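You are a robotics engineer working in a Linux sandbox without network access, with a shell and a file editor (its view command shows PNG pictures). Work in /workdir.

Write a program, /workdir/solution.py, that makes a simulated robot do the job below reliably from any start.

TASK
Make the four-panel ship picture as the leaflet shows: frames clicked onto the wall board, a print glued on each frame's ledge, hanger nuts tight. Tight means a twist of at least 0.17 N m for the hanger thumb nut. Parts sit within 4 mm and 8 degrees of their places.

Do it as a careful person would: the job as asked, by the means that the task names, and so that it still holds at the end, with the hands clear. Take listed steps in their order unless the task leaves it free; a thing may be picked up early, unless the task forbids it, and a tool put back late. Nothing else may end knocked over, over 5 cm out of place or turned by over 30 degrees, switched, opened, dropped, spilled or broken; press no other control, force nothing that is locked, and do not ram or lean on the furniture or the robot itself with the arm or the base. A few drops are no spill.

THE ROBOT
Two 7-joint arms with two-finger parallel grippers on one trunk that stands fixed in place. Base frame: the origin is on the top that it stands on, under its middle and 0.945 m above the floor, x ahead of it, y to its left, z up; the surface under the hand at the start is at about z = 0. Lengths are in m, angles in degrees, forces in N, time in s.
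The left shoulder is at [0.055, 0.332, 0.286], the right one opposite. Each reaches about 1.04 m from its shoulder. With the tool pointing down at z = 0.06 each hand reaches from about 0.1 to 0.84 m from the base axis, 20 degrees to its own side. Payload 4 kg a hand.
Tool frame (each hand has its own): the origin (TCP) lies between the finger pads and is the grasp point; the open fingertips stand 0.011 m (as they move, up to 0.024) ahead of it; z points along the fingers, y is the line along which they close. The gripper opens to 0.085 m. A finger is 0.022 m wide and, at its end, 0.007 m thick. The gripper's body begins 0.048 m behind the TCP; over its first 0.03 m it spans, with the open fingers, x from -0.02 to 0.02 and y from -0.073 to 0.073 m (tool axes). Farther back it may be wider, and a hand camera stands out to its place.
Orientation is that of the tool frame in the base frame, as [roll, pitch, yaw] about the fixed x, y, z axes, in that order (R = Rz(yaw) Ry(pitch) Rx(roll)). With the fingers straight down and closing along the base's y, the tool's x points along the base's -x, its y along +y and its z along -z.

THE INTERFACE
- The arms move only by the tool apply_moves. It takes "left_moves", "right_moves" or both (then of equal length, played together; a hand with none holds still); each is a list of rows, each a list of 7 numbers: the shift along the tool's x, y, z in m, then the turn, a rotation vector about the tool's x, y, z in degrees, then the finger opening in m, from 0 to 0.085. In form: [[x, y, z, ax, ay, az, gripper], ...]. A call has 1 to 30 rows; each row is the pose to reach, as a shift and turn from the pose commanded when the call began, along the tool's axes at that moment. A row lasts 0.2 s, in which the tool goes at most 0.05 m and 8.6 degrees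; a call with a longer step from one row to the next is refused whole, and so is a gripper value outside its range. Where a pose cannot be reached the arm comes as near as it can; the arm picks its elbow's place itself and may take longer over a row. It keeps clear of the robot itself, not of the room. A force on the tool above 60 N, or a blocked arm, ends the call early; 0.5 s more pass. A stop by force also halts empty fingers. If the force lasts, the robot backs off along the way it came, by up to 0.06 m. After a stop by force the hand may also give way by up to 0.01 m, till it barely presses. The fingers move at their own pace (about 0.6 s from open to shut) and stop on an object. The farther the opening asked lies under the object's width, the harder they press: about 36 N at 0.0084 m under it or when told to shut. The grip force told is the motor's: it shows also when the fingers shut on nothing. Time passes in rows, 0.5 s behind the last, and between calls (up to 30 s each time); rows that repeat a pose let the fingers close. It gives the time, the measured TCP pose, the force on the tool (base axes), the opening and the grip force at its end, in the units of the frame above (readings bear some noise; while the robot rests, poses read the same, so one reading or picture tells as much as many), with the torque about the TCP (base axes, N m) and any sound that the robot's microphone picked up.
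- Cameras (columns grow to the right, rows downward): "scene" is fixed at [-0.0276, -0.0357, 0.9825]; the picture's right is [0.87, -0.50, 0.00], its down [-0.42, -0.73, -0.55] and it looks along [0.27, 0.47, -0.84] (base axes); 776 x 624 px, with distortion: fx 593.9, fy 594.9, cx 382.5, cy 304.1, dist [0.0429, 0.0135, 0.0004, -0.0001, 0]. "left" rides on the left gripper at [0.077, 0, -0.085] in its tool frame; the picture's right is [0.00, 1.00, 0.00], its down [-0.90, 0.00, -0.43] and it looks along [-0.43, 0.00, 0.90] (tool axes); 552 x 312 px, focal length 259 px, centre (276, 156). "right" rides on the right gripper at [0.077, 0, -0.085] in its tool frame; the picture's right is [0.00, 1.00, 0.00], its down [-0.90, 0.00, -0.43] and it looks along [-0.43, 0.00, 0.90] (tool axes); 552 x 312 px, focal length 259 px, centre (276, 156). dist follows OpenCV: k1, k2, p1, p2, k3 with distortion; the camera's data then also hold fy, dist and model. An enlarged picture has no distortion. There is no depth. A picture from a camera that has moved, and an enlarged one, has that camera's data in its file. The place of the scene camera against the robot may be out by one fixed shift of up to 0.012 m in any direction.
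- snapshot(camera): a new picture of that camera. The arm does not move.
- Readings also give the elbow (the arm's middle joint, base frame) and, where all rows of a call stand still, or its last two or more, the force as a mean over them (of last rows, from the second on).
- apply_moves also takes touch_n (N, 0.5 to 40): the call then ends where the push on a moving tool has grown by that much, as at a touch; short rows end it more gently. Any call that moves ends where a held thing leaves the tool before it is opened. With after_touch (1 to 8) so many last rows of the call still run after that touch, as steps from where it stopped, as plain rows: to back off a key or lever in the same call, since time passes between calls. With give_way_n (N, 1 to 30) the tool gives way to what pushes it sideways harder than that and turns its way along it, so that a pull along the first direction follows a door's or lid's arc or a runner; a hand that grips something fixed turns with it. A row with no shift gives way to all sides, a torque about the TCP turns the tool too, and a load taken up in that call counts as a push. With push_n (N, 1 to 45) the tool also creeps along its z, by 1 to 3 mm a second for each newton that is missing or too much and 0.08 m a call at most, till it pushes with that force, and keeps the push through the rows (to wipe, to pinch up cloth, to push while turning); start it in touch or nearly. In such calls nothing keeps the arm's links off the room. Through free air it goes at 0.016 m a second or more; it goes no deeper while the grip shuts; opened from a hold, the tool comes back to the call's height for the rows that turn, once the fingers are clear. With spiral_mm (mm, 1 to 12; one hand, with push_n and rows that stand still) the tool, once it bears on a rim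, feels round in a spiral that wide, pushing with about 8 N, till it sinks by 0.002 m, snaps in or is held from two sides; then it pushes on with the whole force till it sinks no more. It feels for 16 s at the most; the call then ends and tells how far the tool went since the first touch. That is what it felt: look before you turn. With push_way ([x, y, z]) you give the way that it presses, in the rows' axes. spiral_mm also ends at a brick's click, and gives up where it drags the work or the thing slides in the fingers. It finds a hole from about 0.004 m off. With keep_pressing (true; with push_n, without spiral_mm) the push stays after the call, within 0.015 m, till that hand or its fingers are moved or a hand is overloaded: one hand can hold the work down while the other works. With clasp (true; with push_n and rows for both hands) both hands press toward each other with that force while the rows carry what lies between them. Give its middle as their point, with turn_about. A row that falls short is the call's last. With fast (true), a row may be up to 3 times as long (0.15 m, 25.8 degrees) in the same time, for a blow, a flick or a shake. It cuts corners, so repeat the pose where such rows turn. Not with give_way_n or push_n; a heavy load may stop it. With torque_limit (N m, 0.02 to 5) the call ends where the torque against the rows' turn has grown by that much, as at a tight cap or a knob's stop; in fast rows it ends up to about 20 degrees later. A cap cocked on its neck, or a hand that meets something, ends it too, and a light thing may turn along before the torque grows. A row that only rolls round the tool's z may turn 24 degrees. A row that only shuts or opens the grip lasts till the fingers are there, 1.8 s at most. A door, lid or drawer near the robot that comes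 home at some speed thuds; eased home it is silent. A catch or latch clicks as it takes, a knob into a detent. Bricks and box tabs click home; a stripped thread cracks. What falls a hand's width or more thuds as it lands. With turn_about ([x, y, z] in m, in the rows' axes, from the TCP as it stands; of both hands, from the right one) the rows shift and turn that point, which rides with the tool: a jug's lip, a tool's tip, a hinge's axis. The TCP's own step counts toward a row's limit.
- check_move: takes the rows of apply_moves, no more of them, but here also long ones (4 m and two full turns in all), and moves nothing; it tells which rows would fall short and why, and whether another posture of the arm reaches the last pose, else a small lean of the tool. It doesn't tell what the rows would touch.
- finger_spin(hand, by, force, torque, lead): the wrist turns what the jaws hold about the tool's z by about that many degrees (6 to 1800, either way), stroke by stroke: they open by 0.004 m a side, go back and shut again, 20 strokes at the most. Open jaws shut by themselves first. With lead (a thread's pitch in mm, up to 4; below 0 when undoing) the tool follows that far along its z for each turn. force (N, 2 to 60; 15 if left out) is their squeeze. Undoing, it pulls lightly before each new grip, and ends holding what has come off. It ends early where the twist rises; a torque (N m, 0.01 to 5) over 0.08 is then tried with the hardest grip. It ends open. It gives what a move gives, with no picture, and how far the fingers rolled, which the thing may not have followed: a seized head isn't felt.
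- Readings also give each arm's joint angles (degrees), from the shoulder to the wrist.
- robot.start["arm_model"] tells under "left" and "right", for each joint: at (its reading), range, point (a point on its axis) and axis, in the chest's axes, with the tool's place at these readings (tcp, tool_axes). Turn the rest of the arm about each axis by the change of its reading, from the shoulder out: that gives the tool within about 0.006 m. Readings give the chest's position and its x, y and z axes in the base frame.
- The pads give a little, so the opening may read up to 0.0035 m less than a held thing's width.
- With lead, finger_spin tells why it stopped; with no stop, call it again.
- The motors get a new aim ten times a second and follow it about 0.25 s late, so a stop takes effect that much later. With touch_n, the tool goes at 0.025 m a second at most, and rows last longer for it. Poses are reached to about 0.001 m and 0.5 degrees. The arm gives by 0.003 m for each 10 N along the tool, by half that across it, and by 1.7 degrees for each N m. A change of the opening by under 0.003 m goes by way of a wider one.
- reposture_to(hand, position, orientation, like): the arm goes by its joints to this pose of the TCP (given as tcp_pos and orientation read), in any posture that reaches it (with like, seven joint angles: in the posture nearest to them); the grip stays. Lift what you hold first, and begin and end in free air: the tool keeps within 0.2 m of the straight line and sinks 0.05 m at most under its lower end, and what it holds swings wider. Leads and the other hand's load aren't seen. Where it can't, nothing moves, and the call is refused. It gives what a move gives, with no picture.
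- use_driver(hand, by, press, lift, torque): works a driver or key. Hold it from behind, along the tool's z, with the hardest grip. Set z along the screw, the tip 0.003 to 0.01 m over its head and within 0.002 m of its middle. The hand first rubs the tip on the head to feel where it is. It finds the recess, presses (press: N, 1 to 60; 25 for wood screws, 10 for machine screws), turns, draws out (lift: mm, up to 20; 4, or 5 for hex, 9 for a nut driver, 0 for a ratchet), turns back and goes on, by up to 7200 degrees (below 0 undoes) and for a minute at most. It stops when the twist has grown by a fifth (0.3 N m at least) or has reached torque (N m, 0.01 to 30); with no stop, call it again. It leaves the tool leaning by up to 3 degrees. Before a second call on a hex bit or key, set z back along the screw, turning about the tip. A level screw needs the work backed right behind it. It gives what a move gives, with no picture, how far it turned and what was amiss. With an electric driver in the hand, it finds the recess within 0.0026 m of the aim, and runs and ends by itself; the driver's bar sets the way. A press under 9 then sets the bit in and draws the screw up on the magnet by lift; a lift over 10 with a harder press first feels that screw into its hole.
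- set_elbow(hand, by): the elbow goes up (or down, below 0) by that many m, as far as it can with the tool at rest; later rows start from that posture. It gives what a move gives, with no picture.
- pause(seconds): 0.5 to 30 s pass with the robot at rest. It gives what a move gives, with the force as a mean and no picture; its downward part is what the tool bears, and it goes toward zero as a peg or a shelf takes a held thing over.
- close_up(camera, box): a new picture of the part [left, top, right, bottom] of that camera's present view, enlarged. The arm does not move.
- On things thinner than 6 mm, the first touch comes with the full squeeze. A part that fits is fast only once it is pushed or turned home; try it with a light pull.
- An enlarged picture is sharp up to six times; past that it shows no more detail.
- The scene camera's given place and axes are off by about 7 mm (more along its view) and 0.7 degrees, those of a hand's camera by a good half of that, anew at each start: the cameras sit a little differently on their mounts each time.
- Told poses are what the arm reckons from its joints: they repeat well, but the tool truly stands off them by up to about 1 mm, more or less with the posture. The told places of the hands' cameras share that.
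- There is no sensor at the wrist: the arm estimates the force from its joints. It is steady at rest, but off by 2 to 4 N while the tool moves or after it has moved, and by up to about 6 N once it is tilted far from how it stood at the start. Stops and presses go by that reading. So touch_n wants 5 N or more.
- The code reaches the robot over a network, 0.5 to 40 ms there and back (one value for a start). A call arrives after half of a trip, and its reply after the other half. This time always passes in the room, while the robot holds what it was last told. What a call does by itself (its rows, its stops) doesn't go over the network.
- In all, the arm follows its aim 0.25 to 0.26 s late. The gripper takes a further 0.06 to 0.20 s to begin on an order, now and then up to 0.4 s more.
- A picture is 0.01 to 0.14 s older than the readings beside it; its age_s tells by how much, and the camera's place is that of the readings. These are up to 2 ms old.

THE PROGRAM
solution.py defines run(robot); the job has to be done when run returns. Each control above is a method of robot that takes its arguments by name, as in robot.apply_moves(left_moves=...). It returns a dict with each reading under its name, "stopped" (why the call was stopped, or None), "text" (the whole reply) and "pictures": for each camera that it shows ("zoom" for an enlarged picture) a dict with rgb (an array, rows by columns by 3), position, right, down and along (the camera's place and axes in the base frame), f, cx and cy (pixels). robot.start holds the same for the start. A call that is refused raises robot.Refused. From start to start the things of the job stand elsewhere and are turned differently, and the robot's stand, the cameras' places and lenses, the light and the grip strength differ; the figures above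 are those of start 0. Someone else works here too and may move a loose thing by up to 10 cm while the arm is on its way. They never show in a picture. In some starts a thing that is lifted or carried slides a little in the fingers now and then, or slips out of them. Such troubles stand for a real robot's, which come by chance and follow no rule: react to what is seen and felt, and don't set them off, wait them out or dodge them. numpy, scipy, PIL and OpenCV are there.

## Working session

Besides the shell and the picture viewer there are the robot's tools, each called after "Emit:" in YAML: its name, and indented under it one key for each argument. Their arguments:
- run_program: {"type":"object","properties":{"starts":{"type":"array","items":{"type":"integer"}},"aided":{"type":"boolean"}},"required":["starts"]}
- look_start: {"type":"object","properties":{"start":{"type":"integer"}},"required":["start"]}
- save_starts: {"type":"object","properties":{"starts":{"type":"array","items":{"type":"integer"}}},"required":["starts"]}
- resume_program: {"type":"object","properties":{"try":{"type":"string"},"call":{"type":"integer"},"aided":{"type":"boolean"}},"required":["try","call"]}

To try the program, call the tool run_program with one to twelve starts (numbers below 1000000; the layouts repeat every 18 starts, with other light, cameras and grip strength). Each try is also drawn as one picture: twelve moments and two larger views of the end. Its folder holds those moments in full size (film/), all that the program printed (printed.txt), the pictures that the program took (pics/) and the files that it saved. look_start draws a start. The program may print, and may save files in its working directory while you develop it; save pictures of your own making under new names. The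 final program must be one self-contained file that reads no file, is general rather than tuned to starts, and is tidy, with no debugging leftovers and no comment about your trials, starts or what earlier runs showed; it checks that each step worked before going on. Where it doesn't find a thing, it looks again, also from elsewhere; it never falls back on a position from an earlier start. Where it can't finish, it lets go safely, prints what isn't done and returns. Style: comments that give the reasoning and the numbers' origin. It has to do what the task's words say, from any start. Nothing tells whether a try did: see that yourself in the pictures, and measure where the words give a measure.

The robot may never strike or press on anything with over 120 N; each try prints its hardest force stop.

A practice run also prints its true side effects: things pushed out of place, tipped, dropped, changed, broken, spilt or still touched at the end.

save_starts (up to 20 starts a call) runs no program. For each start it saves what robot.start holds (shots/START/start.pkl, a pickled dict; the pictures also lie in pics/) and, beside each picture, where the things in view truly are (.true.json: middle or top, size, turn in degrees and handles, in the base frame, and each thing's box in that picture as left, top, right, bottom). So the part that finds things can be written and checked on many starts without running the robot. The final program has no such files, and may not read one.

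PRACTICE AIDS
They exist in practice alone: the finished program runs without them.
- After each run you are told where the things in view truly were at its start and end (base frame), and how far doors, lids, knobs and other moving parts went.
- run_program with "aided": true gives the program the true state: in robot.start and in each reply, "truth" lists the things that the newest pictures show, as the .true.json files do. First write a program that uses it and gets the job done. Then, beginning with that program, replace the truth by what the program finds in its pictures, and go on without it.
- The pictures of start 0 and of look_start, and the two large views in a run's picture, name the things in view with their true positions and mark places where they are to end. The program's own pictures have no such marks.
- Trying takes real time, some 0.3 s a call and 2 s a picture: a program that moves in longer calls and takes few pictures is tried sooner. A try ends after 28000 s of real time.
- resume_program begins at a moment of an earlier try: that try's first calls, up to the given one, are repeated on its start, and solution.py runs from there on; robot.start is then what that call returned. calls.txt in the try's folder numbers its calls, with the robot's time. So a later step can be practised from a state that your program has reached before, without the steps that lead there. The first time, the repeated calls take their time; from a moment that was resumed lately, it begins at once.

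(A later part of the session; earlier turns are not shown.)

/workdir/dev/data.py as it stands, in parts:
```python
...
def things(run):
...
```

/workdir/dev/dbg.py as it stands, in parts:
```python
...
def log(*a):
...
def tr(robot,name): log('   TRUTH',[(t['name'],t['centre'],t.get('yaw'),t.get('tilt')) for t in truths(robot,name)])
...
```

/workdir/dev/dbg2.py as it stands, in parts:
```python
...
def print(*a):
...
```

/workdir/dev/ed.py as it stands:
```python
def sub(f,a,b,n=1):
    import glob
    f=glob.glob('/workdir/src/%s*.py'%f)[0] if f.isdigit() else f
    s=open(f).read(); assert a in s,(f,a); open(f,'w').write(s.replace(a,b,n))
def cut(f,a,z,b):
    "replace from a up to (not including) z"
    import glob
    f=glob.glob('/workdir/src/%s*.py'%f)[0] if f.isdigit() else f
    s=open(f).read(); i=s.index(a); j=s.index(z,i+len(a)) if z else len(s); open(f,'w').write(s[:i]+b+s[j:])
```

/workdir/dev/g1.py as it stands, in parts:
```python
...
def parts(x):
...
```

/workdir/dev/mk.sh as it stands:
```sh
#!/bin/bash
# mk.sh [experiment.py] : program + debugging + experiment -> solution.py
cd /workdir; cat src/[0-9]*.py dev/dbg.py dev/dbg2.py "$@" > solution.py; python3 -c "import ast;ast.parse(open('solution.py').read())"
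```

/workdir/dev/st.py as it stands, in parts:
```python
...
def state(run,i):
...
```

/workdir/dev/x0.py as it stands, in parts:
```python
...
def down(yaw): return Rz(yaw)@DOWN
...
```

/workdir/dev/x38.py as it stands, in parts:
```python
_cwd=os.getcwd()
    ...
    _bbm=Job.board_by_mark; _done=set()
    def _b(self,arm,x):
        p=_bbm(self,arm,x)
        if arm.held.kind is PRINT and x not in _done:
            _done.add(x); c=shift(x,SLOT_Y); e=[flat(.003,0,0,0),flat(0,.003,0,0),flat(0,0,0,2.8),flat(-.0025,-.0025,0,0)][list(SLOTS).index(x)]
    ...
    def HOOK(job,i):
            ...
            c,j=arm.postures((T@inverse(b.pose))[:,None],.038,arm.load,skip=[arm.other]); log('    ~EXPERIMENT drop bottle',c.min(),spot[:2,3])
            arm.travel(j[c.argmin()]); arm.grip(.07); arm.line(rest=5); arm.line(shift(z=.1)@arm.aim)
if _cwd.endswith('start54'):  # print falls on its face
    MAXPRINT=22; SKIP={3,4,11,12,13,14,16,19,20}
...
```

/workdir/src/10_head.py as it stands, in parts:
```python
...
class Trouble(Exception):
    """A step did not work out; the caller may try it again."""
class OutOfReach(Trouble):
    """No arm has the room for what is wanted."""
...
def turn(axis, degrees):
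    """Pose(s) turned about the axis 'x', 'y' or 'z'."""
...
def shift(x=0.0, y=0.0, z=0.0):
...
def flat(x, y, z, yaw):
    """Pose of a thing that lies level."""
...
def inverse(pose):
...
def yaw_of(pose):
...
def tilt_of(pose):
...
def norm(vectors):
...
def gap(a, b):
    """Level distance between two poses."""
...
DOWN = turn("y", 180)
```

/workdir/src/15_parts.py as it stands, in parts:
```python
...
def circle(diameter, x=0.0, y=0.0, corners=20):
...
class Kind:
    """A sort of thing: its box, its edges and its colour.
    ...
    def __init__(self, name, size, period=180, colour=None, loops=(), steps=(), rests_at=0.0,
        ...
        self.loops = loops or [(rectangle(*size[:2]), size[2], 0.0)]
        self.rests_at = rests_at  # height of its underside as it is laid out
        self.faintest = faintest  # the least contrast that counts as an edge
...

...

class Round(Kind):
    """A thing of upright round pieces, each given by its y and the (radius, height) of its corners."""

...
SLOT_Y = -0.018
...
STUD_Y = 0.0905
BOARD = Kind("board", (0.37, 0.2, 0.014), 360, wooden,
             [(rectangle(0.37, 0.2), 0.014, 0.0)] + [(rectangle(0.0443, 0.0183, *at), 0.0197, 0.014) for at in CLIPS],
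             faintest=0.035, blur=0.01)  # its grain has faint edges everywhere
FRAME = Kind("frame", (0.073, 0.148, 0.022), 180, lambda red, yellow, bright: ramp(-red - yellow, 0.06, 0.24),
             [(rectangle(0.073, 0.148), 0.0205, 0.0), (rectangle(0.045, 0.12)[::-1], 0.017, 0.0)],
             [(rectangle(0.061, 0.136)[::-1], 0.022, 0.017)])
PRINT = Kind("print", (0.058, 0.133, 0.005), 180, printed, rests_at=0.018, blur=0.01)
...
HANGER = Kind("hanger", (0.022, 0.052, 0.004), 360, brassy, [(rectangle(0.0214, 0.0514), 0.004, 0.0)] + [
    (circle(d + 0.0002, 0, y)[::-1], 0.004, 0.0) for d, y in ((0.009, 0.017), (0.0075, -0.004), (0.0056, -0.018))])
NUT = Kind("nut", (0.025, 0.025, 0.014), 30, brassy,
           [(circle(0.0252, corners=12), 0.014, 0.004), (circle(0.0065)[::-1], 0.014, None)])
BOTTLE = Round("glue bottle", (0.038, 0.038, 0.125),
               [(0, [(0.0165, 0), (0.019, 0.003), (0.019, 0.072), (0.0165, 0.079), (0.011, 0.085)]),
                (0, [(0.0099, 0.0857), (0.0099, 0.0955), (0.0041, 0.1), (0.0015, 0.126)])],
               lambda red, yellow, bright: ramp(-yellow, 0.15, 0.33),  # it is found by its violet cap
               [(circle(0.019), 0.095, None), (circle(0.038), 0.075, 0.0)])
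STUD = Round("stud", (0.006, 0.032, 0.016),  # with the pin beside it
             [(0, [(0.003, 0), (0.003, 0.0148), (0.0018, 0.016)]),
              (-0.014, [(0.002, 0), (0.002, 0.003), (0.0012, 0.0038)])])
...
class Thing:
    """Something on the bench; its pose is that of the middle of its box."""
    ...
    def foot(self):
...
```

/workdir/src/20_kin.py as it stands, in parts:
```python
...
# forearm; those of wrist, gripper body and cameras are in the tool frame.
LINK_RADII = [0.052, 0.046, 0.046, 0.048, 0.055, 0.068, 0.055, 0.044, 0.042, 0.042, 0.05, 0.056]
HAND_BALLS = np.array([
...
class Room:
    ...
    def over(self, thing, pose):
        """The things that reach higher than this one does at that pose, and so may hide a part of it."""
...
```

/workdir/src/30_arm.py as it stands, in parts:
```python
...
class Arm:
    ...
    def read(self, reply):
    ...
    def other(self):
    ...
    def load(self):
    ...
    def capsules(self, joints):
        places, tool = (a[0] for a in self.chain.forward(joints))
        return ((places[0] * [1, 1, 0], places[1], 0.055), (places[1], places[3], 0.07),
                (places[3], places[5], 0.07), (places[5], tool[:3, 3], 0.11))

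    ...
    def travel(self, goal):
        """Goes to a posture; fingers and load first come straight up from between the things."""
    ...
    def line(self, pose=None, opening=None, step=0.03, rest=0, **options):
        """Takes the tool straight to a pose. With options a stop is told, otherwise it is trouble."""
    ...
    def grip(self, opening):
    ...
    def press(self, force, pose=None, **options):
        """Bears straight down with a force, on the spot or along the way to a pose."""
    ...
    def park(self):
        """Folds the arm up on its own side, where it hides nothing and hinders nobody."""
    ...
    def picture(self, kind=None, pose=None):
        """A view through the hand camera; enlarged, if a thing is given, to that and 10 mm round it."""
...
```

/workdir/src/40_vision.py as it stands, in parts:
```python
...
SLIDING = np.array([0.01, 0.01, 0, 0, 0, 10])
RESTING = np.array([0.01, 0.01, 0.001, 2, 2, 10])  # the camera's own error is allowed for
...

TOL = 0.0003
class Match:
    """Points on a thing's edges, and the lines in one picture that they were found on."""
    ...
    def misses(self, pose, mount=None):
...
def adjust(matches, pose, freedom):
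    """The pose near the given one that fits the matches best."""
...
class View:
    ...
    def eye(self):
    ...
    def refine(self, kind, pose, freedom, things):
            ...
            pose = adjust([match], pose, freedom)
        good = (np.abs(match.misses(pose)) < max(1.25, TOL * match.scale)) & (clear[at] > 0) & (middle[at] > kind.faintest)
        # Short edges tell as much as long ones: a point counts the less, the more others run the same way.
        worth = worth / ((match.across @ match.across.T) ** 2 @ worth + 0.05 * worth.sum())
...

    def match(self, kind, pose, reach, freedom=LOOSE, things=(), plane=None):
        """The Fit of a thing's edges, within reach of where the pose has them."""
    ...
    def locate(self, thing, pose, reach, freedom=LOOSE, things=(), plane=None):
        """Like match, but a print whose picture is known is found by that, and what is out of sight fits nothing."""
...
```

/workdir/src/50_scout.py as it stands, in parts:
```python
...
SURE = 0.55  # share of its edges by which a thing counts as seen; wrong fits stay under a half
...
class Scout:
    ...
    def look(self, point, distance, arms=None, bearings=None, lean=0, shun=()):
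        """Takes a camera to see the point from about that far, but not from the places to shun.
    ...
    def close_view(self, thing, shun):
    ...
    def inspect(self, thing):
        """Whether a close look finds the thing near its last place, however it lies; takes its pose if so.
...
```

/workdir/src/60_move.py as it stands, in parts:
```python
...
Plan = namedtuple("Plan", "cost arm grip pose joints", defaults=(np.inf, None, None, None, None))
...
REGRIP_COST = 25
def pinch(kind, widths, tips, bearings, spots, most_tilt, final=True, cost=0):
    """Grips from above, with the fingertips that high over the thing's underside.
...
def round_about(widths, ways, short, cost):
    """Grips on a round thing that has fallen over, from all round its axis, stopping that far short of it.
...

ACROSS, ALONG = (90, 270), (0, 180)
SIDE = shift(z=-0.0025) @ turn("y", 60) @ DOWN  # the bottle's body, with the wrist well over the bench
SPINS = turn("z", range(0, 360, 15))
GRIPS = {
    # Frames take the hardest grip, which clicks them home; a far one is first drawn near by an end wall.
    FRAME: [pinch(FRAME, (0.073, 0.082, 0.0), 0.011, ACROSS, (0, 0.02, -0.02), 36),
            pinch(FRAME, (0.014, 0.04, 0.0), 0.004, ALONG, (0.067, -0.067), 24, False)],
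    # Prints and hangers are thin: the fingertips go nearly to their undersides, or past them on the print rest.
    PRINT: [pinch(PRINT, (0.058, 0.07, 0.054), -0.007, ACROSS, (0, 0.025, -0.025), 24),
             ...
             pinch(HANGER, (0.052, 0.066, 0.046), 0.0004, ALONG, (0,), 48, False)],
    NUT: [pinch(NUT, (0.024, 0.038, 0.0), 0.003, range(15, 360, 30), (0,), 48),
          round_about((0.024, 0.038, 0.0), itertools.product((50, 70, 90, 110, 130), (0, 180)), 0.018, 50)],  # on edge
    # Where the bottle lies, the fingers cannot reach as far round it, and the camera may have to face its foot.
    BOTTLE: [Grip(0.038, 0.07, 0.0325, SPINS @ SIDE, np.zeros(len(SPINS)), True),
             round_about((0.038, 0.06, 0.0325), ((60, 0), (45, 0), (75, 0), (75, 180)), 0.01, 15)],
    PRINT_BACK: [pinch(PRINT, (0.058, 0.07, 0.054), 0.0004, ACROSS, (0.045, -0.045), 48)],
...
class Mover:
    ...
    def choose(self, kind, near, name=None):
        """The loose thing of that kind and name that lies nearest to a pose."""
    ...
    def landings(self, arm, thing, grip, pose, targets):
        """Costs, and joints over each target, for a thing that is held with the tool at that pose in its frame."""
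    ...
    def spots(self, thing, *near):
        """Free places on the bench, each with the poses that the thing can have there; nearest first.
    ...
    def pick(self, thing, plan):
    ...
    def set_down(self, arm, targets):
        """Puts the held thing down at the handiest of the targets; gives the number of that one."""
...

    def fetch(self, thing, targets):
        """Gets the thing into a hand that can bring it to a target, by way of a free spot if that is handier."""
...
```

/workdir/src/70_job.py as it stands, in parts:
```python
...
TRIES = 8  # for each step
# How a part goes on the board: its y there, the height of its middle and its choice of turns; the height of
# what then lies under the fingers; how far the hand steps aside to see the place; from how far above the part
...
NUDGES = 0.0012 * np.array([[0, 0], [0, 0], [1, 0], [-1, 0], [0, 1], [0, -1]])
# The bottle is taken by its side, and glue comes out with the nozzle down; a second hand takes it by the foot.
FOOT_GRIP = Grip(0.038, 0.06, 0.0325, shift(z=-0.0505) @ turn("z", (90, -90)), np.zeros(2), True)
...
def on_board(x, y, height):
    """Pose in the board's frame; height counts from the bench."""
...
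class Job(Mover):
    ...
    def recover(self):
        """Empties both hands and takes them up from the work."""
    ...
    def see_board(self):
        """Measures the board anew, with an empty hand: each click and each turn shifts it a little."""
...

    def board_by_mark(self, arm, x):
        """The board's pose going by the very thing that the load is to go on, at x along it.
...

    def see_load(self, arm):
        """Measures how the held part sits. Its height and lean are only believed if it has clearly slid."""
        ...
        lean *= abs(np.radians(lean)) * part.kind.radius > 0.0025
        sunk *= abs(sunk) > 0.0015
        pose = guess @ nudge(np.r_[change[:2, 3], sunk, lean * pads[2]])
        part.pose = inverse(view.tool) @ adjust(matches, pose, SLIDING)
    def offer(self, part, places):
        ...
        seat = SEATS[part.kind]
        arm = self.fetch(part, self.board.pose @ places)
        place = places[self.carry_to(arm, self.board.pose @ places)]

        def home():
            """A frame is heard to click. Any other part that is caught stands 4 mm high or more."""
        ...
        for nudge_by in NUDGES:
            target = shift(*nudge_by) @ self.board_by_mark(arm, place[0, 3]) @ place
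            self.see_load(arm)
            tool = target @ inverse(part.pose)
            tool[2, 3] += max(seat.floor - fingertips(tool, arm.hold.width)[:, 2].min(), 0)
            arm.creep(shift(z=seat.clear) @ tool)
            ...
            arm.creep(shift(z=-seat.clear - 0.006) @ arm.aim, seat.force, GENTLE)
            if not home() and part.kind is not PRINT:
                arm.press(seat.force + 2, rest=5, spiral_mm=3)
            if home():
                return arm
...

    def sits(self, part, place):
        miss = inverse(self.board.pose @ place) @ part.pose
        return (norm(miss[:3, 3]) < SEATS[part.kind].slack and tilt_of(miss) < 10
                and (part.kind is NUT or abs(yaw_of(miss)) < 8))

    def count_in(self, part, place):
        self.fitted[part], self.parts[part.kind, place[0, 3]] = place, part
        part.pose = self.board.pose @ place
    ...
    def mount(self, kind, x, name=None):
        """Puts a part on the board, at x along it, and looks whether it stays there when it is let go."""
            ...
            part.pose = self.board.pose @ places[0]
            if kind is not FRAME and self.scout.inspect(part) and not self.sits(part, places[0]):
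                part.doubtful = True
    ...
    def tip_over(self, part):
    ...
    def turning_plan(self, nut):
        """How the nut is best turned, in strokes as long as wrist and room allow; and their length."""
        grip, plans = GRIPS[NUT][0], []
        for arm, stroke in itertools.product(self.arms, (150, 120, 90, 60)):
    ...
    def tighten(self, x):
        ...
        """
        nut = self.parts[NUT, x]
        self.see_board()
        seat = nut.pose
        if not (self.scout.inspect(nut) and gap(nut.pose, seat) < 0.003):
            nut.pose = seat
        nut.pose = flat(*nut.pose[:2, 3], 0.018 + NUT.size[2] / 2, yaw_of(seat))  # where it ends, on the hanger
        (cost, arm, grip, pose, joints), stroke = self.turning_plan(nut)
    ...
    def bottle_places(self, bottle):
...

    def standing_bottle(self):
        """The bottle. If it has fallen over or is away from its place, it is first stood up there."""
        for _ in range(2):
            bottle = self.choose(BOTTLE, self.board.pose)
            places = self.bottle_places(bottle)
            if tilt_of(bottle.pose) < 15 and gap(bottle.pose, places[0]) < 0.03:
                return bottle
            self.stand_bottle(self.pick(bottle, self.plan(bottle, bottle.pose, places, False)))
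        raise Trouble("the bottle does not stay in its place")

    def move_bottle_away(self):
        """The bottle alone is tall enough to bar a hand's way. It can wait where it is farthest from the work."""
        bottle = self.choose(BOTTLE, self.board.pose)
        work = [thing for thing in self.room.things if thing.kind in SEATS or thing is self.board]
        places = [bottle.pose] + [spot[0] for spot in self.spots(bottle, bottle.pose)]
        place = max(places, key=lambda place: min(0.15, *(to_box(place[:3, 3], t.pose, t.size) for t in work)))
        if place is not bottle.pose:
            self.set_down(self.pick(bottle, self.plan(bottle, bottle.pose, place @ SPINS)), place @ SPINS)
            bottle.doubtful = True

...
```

```bash
cd /workdir; python3 - <<'EOF'
exec(open('/workdir/dev/ed.py').read())
sub('40','TOL = 0.0003\n','')
sub('40','''        good = (np.abs(match.misses(pose)) < max(1.25, TOL * match.scale)) & (clear[at] > 0) & (middle[at] > kind.faintest)
''','''        close = np.abs(match.misses(pose)) < max(1.25, 0.00025 * match.scale)  # the chamfers leave that much doubt
        good = close & (clear[at] > 0) & (middle[at] > kind.faintest)
''')
# --- nut model
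sub('15','''class Round(Kind):''','''class Knob(Kind):
    """A thing of stacked discs that may be seen from any side; its last loop is the bore."""

    def edges(self, eye, focal):
        sight = self.points + np.arange(0.0005, 0.03, 0.001)[:, None, None] * (eye - self.points) / norm(eye)
        out, up = norm(sight[..., :2]), sight[..., 2] + self.size[2] / 2
        inside = [(out < 0.96 * norm(corners[0])) & (foot < up) & (up < top) for corners, top, foot in self.discs]
        seen = ~np.any(inside, (0, 1))
        return self.points[seen], self.tangents[seen], np.ones(seen.sum())


class Round(Kind):''')
sub('15','''        self.rests_at = rests_at''','''        self.discs = [self.loops[0], *steps]
        self.rests_at = rests_at''')
cut('15','NUT = Kind(','BOTTLE =','''NUT = Knob("nut", (0.025, 0.025, 0.014), 30, brassy,  # a head on a collar
           [(circle(0.0252, corners=12), 0.014, 0.004), (circle(0.0065)[::-1], 0.014, 0.0)],
           [(circle(0.0135), 0.004, 0.0)])
''')
sub('20','''((places[0] * [1, 1, 0], places[1], 0.055)''' if False else '- 0.055\n                upper','- FOOT_RADIUS\n                upper')
sub('20','LINK_RADII = [','FOOT_RADIUS = 0.048\nLINK_RADII = [')
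sub('30','places[1], 0.055)','places[1], FOOT_RADIUS)')

# --- grips
sub('60','''ACROSS, ALONG =''','''def from_below(grip):
    """The same grips for a thing that lies upside down."""
    return grip._replace(poses=DOWN @ grip.poses, final=False)


ACROSS, ALONG =''')
sub('60','''    NUT: [pinch(NUT, (0.024, 0.038, 0.0), 0.003, range(15, 360, 30), (0,), 48),
''','''    NUT: [NUT_GRIP, from_below(NUT_GRIP),
''')
sub('60','GRIPS = {','NUT_GRIP = pinch(NUT, (0.024, 0.038, 0.0), 0.003, range(15, 360, 30), (0,), 48)\nGRIPS = {')
cut('60','    def fetch(self',None,'''    def make_ready(self, thing, targets):
        """The plan that brings the thing to a target. It is first moved to a free spot, if that is handier."""
        plan = self.plan(thing, thing.pose, targets)
        for spot in self.spots(thing, thing.pose, targets[0]) if plan.cost > 2 * REGRIP_COST else ():
            onward = np.array([self.plan(thing, pose, targets).cost for pose in spot])
            spot = spot[onward < min(onward.min() + 10, REGRIP_COST * 2)]
            first = self.plan(thing, thing.pose, spot, False) if len(spot) else Plan()
            if first.cost + onward.min() < plan.cost:
                self.set_down(self.pick(thing, first), spot)
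                plan = self.plan(thing, thing.pose, targets)
                break
        if not np.isfinite(plan.cost):
            raise OutOfReach("the %s is out of reach" % thing.name)
        return plan
''')

# --- job
cut('70','# How a part goes on the board','# The bottle is taken by its side','''# How a part goes on the board: its y there, the height of its middle and its choice of turns; the height of what
# then lies under the fingers; from how far above the part is pushed home, and how hard; how far off it may look.
Seat = namedtuple("Seat", "y height turns floor clear force slack")
SEATS = {
    # The clips give way at about 10 N.
    FRAME: Seat(SLOT_Y, 0.025, (0, 180), 0.014, 0.012, 18, 0),
    # The fingers come down on the frame's rim; from there the print sinks to the ledge.
    PRINT: Seat(SLOT_Y, 0.0338, (0,), 0.036, 0.008, 6, 0.008),
    # The middle hole, 4 mm off the hanger's middle, goes over the stud, the small one over the pin.
    HANGER: Seat(STUD_Y + 0.004, 0.016, (0,), 0.014, 0.022, 6, 0.0045),
    # The nut slides over the stud's tip till it meets the thread, 6 mm above the hanger.
    NUT: Seat(STUD_Y, 0.031, range(0, 360, 30), 0.018, 0.012, 6, 0.0045),
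}
# Where a part does not go home, it is offered again this far off: its chamfers catch within 1.5 mm.
NUDGES = 0.0012 * np.array([[0, 0], [0, 0], [1, 0], [-1, 0], [0, 1], [0, -1]])
''')
cut('70','    def board_by_mark(','    def see_load','''    def board_by_mark(self, arm, kind, x):
        """The board's pose going by the very thing that a part is to go on, at x along it.

        That thing has its own play. The hand is still empty, and stands where it will bring the part: there
        camera and arm err alike for both.
        """
        stud = Thing(STUD, self.board.pose @ on_board(x, STUD_Y, BOARD.size[2] + STUD.size[2] / 2))
        mark = {FRAME: self.board, PRINT: self.parts.get((FRAME, x)), HANGER: stud, NUT: self.parts.get((HANGER, x))}[kind]
        view = arm.picture(mark.kind, mark.pose)
        matches, pose, share, _ = view.locate(mark, mark.pose, 0.005, RESTING, self.room.over(mark, mark.pose))
        if share < SURE:
            return self.board.pose
        yaw = yaw_of(pose if mark.kind.radius > 0.05 else mark.pose)
        pose = adjust(matches, flat(*pose[:2, 3], mark.pose[2, 3], yaw_of(pose)), SLIDING * [1, 1, 1, 1, 1, mark is not stud])
        return flat(*pose[:3, 3], yaw) @ inverse(mark.pose) @ self.board.pose

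''')
sub('70','''        sunk *= abs(sunk) > 0.0015
''','''        sunk *= abs(sunk) * part.kind.radius > 0.1 * 0.00125  # 0.1 from the camera, its outline then seems 1.25 mm off
''')
cut('70','        arm = self.fetch(part','        def home','''        plan = self.make_ready(part, self.board.pose @ places)
        costs, joints = self.landings(plan.arm, part, plan.grip, plan.pose, self.board.pose @ places)
        arm, place, hover = plan.arm, places[costs.argmin()], joints[costs.argmin()]
        arm.other.park()
        arm.grip(plan.grip.wide)
        arm.travel(hover)
        board = self.board_by_mark(arm, part.kind, place[0, 3])
        self.pick(part, plan).travel(hover)

''')
sub('70','''            target = shift(*nudge_by) @ self.board_by_mark(arm, place[0, 3]) @ place
            self.see_load(arm)
            tool = target @ inverse(part.pose)
''','''            self.see_load(arm)
            tool = shift(*nudge_by) @ board @ place @ inverse(part.pose)
''')
sub('70','''            if not home() and part.kind is not PRINT:
                arm.press(seat.force + 2, rest=5, spiral_mm=3)
''','''            for search in ({}, {"spiral_mm": 3}):  # straight at first: a part that has caught would drag the board round
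                if not home() and part.kind is not PRINT:
                    arm.press(seat.force + 2, rest=5, **search)
''')
cut('70','    def sits(','    def count_in','''    def sits(self, part, place):
        """Whether the part was seen in that place. It may be lower, as a nut is once it has been turned."""
        miss = inverse(self.board.pose @ place) @ part.pose
        return (norm([*miss[:2, 3], max(miss[2, 3], 0)]) < SEATS[part.kind].slack and tilt_of(miss) < 10
                and (part.kind is NUT or abs(yaw_of(miss)) < 8))

''')
sub('70','''if kind is not FRAME and self.scout.inspect(part) and not self.sits(part, places[0]):''','''if kind is not FRAME and not (self.scout.inspect(part) and self.sits(part, places[0])):''')
sub('70','''        nut = self.parts[NUT, x]
        self.see_board()
        seat = nut.pose
        if not (self.scout.inspect(nut) and gap(nut.pose, seat) < 0.003):
            nut.pose = seat
''','''        self.mount(NUT, x)
        self.see_board()
        nut = self.parts[NUT, x]
        seat = nut.pose
        if not (self.scout.inspect(nut) and self.sits(nut, self.fitted[nut])):
            nut.doubtful = True
            del self.parts[NUT, x], self.fitted[nut]
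            raise Trouble("the nut is not on its stud")
''')
sub('70','grip, plans = GRIPS[NUT][0], []','grip, plans = NUT_GRIP, []')
EOF
grep -n "FOOT_RADIUS" src/*.py; sed -n '/def tip_over/,/def feel/p' src/70_job.py
```

```text
src/20_kin.py:75:FOOT_RADIUS = 0.048
src/20_kin.py:173:                column = to_segment(hand, arm.chain.foot * [1, 1, 0], places[0, 1]) - FOOT_RADIUS
src/30_arm.py:54:        return ((places[0] * [1, 1, 0], places[1], FOOT_RADIUS), (places[1], places[3], 0.07),
    def tip_over(self, part):
        """Stands a print that lies on its face, or a nut that is on edge, aslant on its end; from there it falls flat."""
        kind, lean, turns = (NUT, 45, range(0, 360, 30)) if part.kind is NUT else (PRINT, 65, (0, 180))
        sides = (np.eye(4), DOWN) if kind is NUT else (DOWN,)  # a nut goes on either way up
        places = np.concatenate([spot @ turn("z", each) for spot in self.spots(part, part.pose)[:2] for each in turns])
        end = shift(0, *-part.size[1:] / 2)
        leaning = places @ end @ turn("x", lean) @ inverse(end)
        targets = np.concatenate([leaning @ side @ turn("z", each) for side in sides for each in turns])
        chosen = self.set_down(self.pick(part, self.plan(part, part.pose, targets, False)), targets)
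        part.kind, part.pose, part.doubtful = kind, places[chosen % len(places)], True

    def feel(self, part, opening, y=0.0):
```

```bash
cd /workdir; python3 - <<'EOF'
exec(open('/workdir/dev/ed.py').read())
cut('70','''        view = arm.picture(mark.kind, mark.pose)''','    def see_load','''        view = arm.picture(mark.kind, mark.pose)
        _, pose, share, _ = view.locate(mark, mark.pose, 0.005, SLIDING, self.room.over(mark, mark.pose))
        return pose @ inverse(mark.pose) @ self.board.pose if share > 0.45 else self.board.pose

''')
cut('70','    def tip_over','    def feel','''    def tip_over(self, part):
        """Stands a part that lies wrongly aslant on its end, so that it falls the right way.

        That rights a print that lay on its face, and a nut that was on edge. An upturned nut first gets on edge.
        """
        kind, side, turns = (NUT, np.eye(4), range(0, 360, 30)) if part.kind is NUT else (PRINT, DOWN, (0, 180))
        lean, falls_to = (65, 0) if kind is PRINT else (40, 0) if tilt_of(part.pose) < 135 else (100, 90)
        places = np.concatenate([spot @ turn("z", each) for spot in self.spots(part, part.pose)[:2] for each in turns])
        end = shift(0, *-part.size[1:] / 2)
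        leaning, fallen = (np.concatenate([places @ end @ turn("x", angle) @ inverse(end) @ turn("z", each) for each in turns])
                           for angle in (lean, falls_to))
        chosen = self.set_down(self.pick(part, self.plan(part, part.pose, leaning @ side, False)), leaning @ side)
        part.kind, part.pose, part.doubtful = kind, fallen[chosen], True

''')
sub('70','''        place = max(places, key=''','''        places = [place for place in places if np.isfinite(self.plan(bottle, bottle.pose, place @ SPINS).cost)]
        place = max(places, default=bottle.pose, key=''')
EOF
cat > /tmp/a.py <<'EOF'
exec(open('/workdir/dev/st.py').read())
import time
job=state('038_start72',17)
t=job.choose(NUT,job.board.pose); print(t.pose[:3,3])
class Done(Exception): pass
def pick(thing,plan):
    print('cost',plan.cost,plan.arm and (plan.arm.side,GRIPS[NUT].index(plan.grip) if 0 else [g is plan.grip for g in GRIPS[NUT]],(thing.pose@plan.pose)[:3,:3].round(2).tolist())); raise Done
job.pick=pick
p0=job.spots(t,job.board.pose)[0][0]
for name,p in(('up',p0@DOWN),('edge',shift(z=.0055)@p0@turn('x',90)),('edge2',shift(z=.0055)@p0@turn('z',77)@turn('x',90)@turn('z',10))):
    t.pose=p; t0=time.time()
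    try: job.tip_over(t)
    except Done: print(name,time.time()-t0)
EOF
OMP_NUM_THREADS=1 python3 /tmp/a.py
```

```text
[0.187 0.299 0.007]
cost 27.45816718219007 ('left', [False, True, False], [[0.88, -0.26, -0.39], [-0.24, -0.97, 0.11], [-0.41, -0.0, -0.91]])
up 9.258979082107544
cost 66.64678273310872 ('left', [False, False, True], [[-0.0, -0.97, -0.26], [-1.0, 0.0, 0.0], [-0.0, 0.26, -0.97]])
edge 1.4080226421356201
cost 56.510957064960174 ('left', [False, False, True], [[0.91, -0.22, -0.35], [-0.24, -0.97, -0.0], [-0.34, 0.09, -0.94]])
edge2 1.454272747039795
```

```bash
cd /workdir; python3 - <<'EOF'
exec(open('/workdir/dev/ed.py').read())
sub('70','else (40, 0) if','else (25, 0) if')
EOF
sed -n '80,200p' dev/dry.py; time OMP_NUM_THREADS=1 python3 dev/dry.py "[0,9,12,14]" 2>&1 | cut -c1-220 | tail -40
```

```text
    def tp(n):
        r=_tp(n); out.append('  turn %s cost %.0f tilt %.0f stroke %d'%(r[0].arm.side,r[0].cost,180-tilt_of(r[0].pose),r[1])); return r
    job.turning_plan=tp
    job.survey=lambda: survey(job)
    _pick=job.pick
    def pick(t,plan):
        V.name=t.name
        if plan.arm and (plan.cost>25 or not plan.grip.final): out.append('  pick %s at %s by %s cost %.0f tilt %.0f %s'%(t.name,np.round(t.pose[:2,3],2),plan.arm.side,plan.cost,180-tilt_of(plan.pose),'' if plan.grip.final else 'nonfinal'))
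        return _pick(t,plan)
    job.pick=pick; _sd=job.set_down
    def sd(a,T):
        if a.held.kind is BOTTLE: out.append('  bottle %s moved %s'%(np.round(T[0][:2,3],3),np.round((T[0]-job.origins[BOTTLE])[:2,3],3)))
        if a.held.kind is not BOTTLE: out.append('  set down %s %s'%(a.held.name,T[0][:2,3]))
        return _sd(a,T)
    job.set_down=sd
    global print; print=lambda *a: out.append('  '+' '.join(map(str,a))); t0=time.process_time(); times=[]
    try:
        for st in job.steps():
            t=rob.t; S=os.environ.get('SCEN',''); T=job.room.things
            def free(th):
                sp=job.spots(Thing(PRINT,th.pose),shift(*rng.uniform([.1,-.4],[.5,.4])+[0,job.scout.middle])); return sp[0][rng.integers(len(sp[0]))]
            if 'flip' in S and st[0]=='lay the bow print':
                th=next(t for t in T if t.name=='bow print'); th.pose=free(th); th.kind=PRINT_BACK
            if 'lie' in S and st[0]=='put the glue back':
                a=next(a for a in job.arms if a.held); th=a.held; a.held=None; T.append(th); a.grip(.06)
                p=job.board.pose@on_board(rng.uniform(-.1,.1),-.02,.055)@turn('z',rng.uniform(0,360)) if rng.random()<.5 else shift(z=.0165)@free(th)@turn('z',90)
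                th.pose=p@turn('y',90); out.append('  lies at %s nozzle %.0f'%(np.round(th.pose[:3,3],3),np.degrees(np.arctan2(th.pose[1,2],th.pose[0,2]))))
            if 'edge' in S and st[0]=='put on nut 1':
                th=next(t for t in T if t.kind is NUT); th.pose=shift(z=.0055)@th.pose@turn('z',rng.uniform(0,360))@turn('x',90)@turn('z',15)
            if not job.attempt(*st): out.append('  FAILED '+st[0]); break
            if os.environ.get('UNTIL')==st[0]: break
            if 'tighten' in st[0] or 'glue' in st[0]: times.append(round(rob.t-t))
        job.clear_hands()
    except Exception: out.append(traceback.format_exc()[-200:])
    return '%d/%d: sim %.0f cpu %.0f %s gluer %s\n'%(n,seed,rob.t,time.process_time()-t0,times,'')+''.join(o+'\n' for o in dict.fromkeys(out))
if __name__=='__main__':
    cv2.setNumThreads(1)
    with mp.Pool(2) as P:
        for r in P.imap(one,[(n,s) for n in eval(sys.argv[1]) for s in eval(sys.argv[2] if len(sys.argv)>2 else '[0]')]): sys.stdout.write(r)
0/0: sim 1076 cpu 12 [138, 46, 157, 167, 0] gluer 
  bottle [0.381 0.228] moved [0. 0.]
  pick nut at [0.19 0.3 ] by left cost 35 tilt 24 
  turn left cost 22 tilt 0 stroke 150
  pick nut at [0.13 0.24] by right cost 37 tilt 24 
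  turn left cost 37 tilt 0 stroke 150
9/0: sim 1085 cpu 13 [138, 46, 157, 177, 0] gluer 
  (made up glue bottle at [0.4   0.052])
  bottle [0.4   0.052] moved [0. 0.]
  pick nut at [0.19 0.36] by left cost 31 tilt 24 
  turn left cost 19 tilt 0 stroke 150
  turn left cost 26 tilt 0 stroke 120
12/0: sim 1233 cpu 18 [140, 52, 162, 236, 0] gluer 
  pick frame at [0.21 0.36] by right cost 33 tilt 0 
  bottle [ 0.368 -0.218] moved [0. 0.]
  turn left cost 17 tilt 0 stroke 150
  pick nut at [ 0.47 -0.6 ] by right cost 32 tilt 12 
  turn left cost 60 tilt 12 stroke 60
14/0: sim 1142 cpu 17 [142, 46, 184, 156, 0] gluer 
  bottle [ 0.418 -0.06 ] moved [0. 0.]
  pick hanger at [0.32 0.44] by left cost 33 tilt 12 
  pick hanger at [0.15 0.41] by left cost 44 tilt 36 nonfinal
  set down hanger [0.18  0.098]
  turn right cost 32 tilt 12 stroke 90
  turn right cost 19 tilt 0 stroke 150
real	0m31.265s
user	0m58.058s
sys	0m2.137s
```

```bash
cd /workdir; cat > /tmp/a.py <<'EOF'
exec(open('/workdir/dev/st.py').read())
job=state('038_start0',6)
arm=next(a for a in job.arms if a.held); b=arm.held; arm.held=None; job.room.things.append(b)
for a in job.arms: a.joints=a.home
import pickle,glob
k=pickle.load(open(sorted(glob.glob('/workdir/runs/038_start0/k0*_v.pkl'))[-1],'rb')); print(k['kind'],k['pose']); 
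b.pose=k['pose']
places=job.bottle_places(b); print(places[0][:3,3])
G=GRIPS[BOTTLE]
W=((60, 0), (45, 0), (75, 0), (75, 180))
for name,g in dict(cur=G[1],narrow=round_about((0.038, 0.046, 0.0325),W,0.01,15),narrowhigh=round_about((0.038, 0.046, 0.0325),W+((90,0),(90,180)),0.016,15),n44=round_about((0.038, 0.044, 0.0325),W+((90,0),(90,180)),0.018,15)).items():
    GRIPS[BOTTLE]=[g]; p=job.plan(b,b.pose,places,False); q=job.plan(b,b.pose,[b.pose],False); print(name,p.cost,q.cost)
for t in job.room.things: 
    if gap(t.pose,b.pose)<.15: print(t.name,t.pose[:3,3],yaw_of(t.pose))
EOF
OMP_NUM_THREADS=1 python3 /tmp/a.py
```

```text
glue bottle [[-0.033 -0.026 -0.999  0.35 ]
 [-0.004 -1.     0.026  0.19 ]
 [-0.999  0.005  0.033  0.022]
 [ 0.     0.     0.     1.   ]]
[0.382 0.227 0.062]
cur inf inf
narrow inf inf
narrowhigh inf 41.237768389914464
n44 inf 39.78801927478676
bow print [0.32  0.136 0.02 ] -92.07685088793245
wave print [0.316 0.046 0.02 ] -91.9114364837738
rock print [0.484 0.13  0.02 ] -92.09282654233037
print rest [0.32  0.136 0.004] -92.07685088793245
print rest [0.316 0.046 0.004] -91.9114364837738
print rest [0.484 0.13  0.004] -92.09282654233037
glue bottle [0.35  0.19  0.022] -173.0249260801858
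```

```bash
cd /workdir; python3 - <<'EOF'
exec(open('/workdir/dev/ed.py').read())
sub('60','''    # Where the bottle lies, the fingers cannot reach as far round it, and the camera may have to face its foot.
''','''    # Where the bottle lies, the fingers cannot reach as far round it, and the camera may have to face its foot.
    # Where it has rolled against something, they just reach past its widest part.
''')
sub('60','''(75, 180)), 0.01, 15)],''','''(75, 180)), 0.01, 15),
             round_about((0.038, 0.045, 0.0325), itertools.product((75, 90, 105), (0, 180)), 0.016, 60)],''')
cut('70','    def standing_bottle','    def move_bottle_away','''    def standing_bottle(self):
        """The bottle. If it has fallen over or is away from its place, it is first stood up there."""
        for _ in range(3):
            bottle = self.choose(BOTTLE, self.board.pose)
            places = self.bottle_places(bottle)
            if tilt_of(bottle.pose) < 15 and gap(bottle.pose, places[0]) < 0.03:
                return bottle
            plan = self.plan(bottle, bottle.pose, places, False)
            if np.isfinite(plan.cost):
                self.stand_bottle(self.pick(bottle, plan))
                continue
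            # No grip serves for that as it lies: it is first laid where a print would have room.
            places = np.concatenate(self.spots(Thing(PRINT, bottle.pose), places[0])[:3]) @ shift(z=0.0165)
            places = np.concatenate([places @ turn("x", side) @ spin for side in (90, -90) for spin in SPINS])
            self.set_down(self.pick(bottle, self.plan(bottle, bottle.pose, places, False)), places)
            bottle.doubtful = True
        raise Trouble("the bottle does not stay in its place")

''')
EOF
cat >> /tmp/a.py <<'EOF'
GRIPS[BOTTLE]=G
import time; t0=time.time()
places = np.concatenate(job.spots(Thing(PRINT, b.pose), places[0])[:3]) @ shift(z=0.0165)
places = np.concatenate([places @ turn("x", side) @ spin for side in (90, -90) for spin in SPINS]); print(len(places))
p=job.plan(b,b.pose,places,False); print(p.cost,time.time()-t0); c,j=job.landings(p.arm,b,p.grip,p.pose,places); T=places[c.argmin()]; print(T)
b.pose=T; print(job.plan(b,T,job.bottle_places(b),False).cost)
EOF
OMP_NUM_THREADS=1 python3 /tmp/a.py | tail -8
```

```text
glue bottle [0.35  0.19  0.022] -173.0249260801858
240
75.71191724128133 1.1993541717529297
[[-0.    -0.    -1.     0.26 ]
 [ 0.5   -0.866  0.     0.817]
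 [-0.866 -0.5    0.     0.019]
 [ 0.     0.     0.     1.   ]]
29.147114227661184
```

```bash
cd /workdir; python3 - <<'EOF'
s=open('dev/x38.py').read()
a=s.index("if _cwd.endswith('start54')")
s=s[:a]
s=s.replace("def _b(self,arm,x):","def _b(self,arm,kind,x):").replace("_bbm(self,arm,x)","_bbm(self,arm,kind,x)").replace("arm.held.kind is PRINT","kind is PRINT").replace("arm.line(shift(z=.1)@arm.aim)","arm.line(shift(z=.1)@arm.aim); job.recover()")
s+='''
def flip(job,p,lean,falls):
    sp=job.spots(Thing(PRINT,p.pose),job.board.pose)[0][0]; h=lambda a: .0125*np.sin(np.radians(a))+.007*abs(np.cos(np.radians(a)))
    T,F=(np.array([shift(*sp[:2,3],h(l))@turn('z',a)@turn('x',l)@turn('z',r) for a in range(0,360,30) for r in range(0,360,30)]) for l in(lean,falls))
    p.pose=F[job.set_down(job.pick(p,job.plan(p,p.pose,T,False)),T)]; eyes=[]
    for i in range(6):
        v=job.scout.close_view(p,eyes); eyes.append(v.eye); tr(job.arms[0].robot,'thumb')
    log('    ~EXPERIMENT flipped',lean); job.scout.inspect(p)
if _cwd.endswith('start72'):  # nut on edge, then upside down
    MAXPRINT=22; SKIP=set(range(1,15))
    def HOOK(job,i):
        if i in(17,19):
            p=job.choose(NUT,job.board.pose)
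            try:
                flip(job,p,84,90)
                if i==19: flip(job,p,160,180)
            except Trouble as e: log('    ~EXPERIMENT failed',e); job.recover()
            p.pose=flat(*p.pose[:2,3],.007,0); p.doubtful=True
'''
open('dev/x39.py','w').write(s)
EOF
dev/mk.sh dev/x39.py
```

```text
(no output)
```

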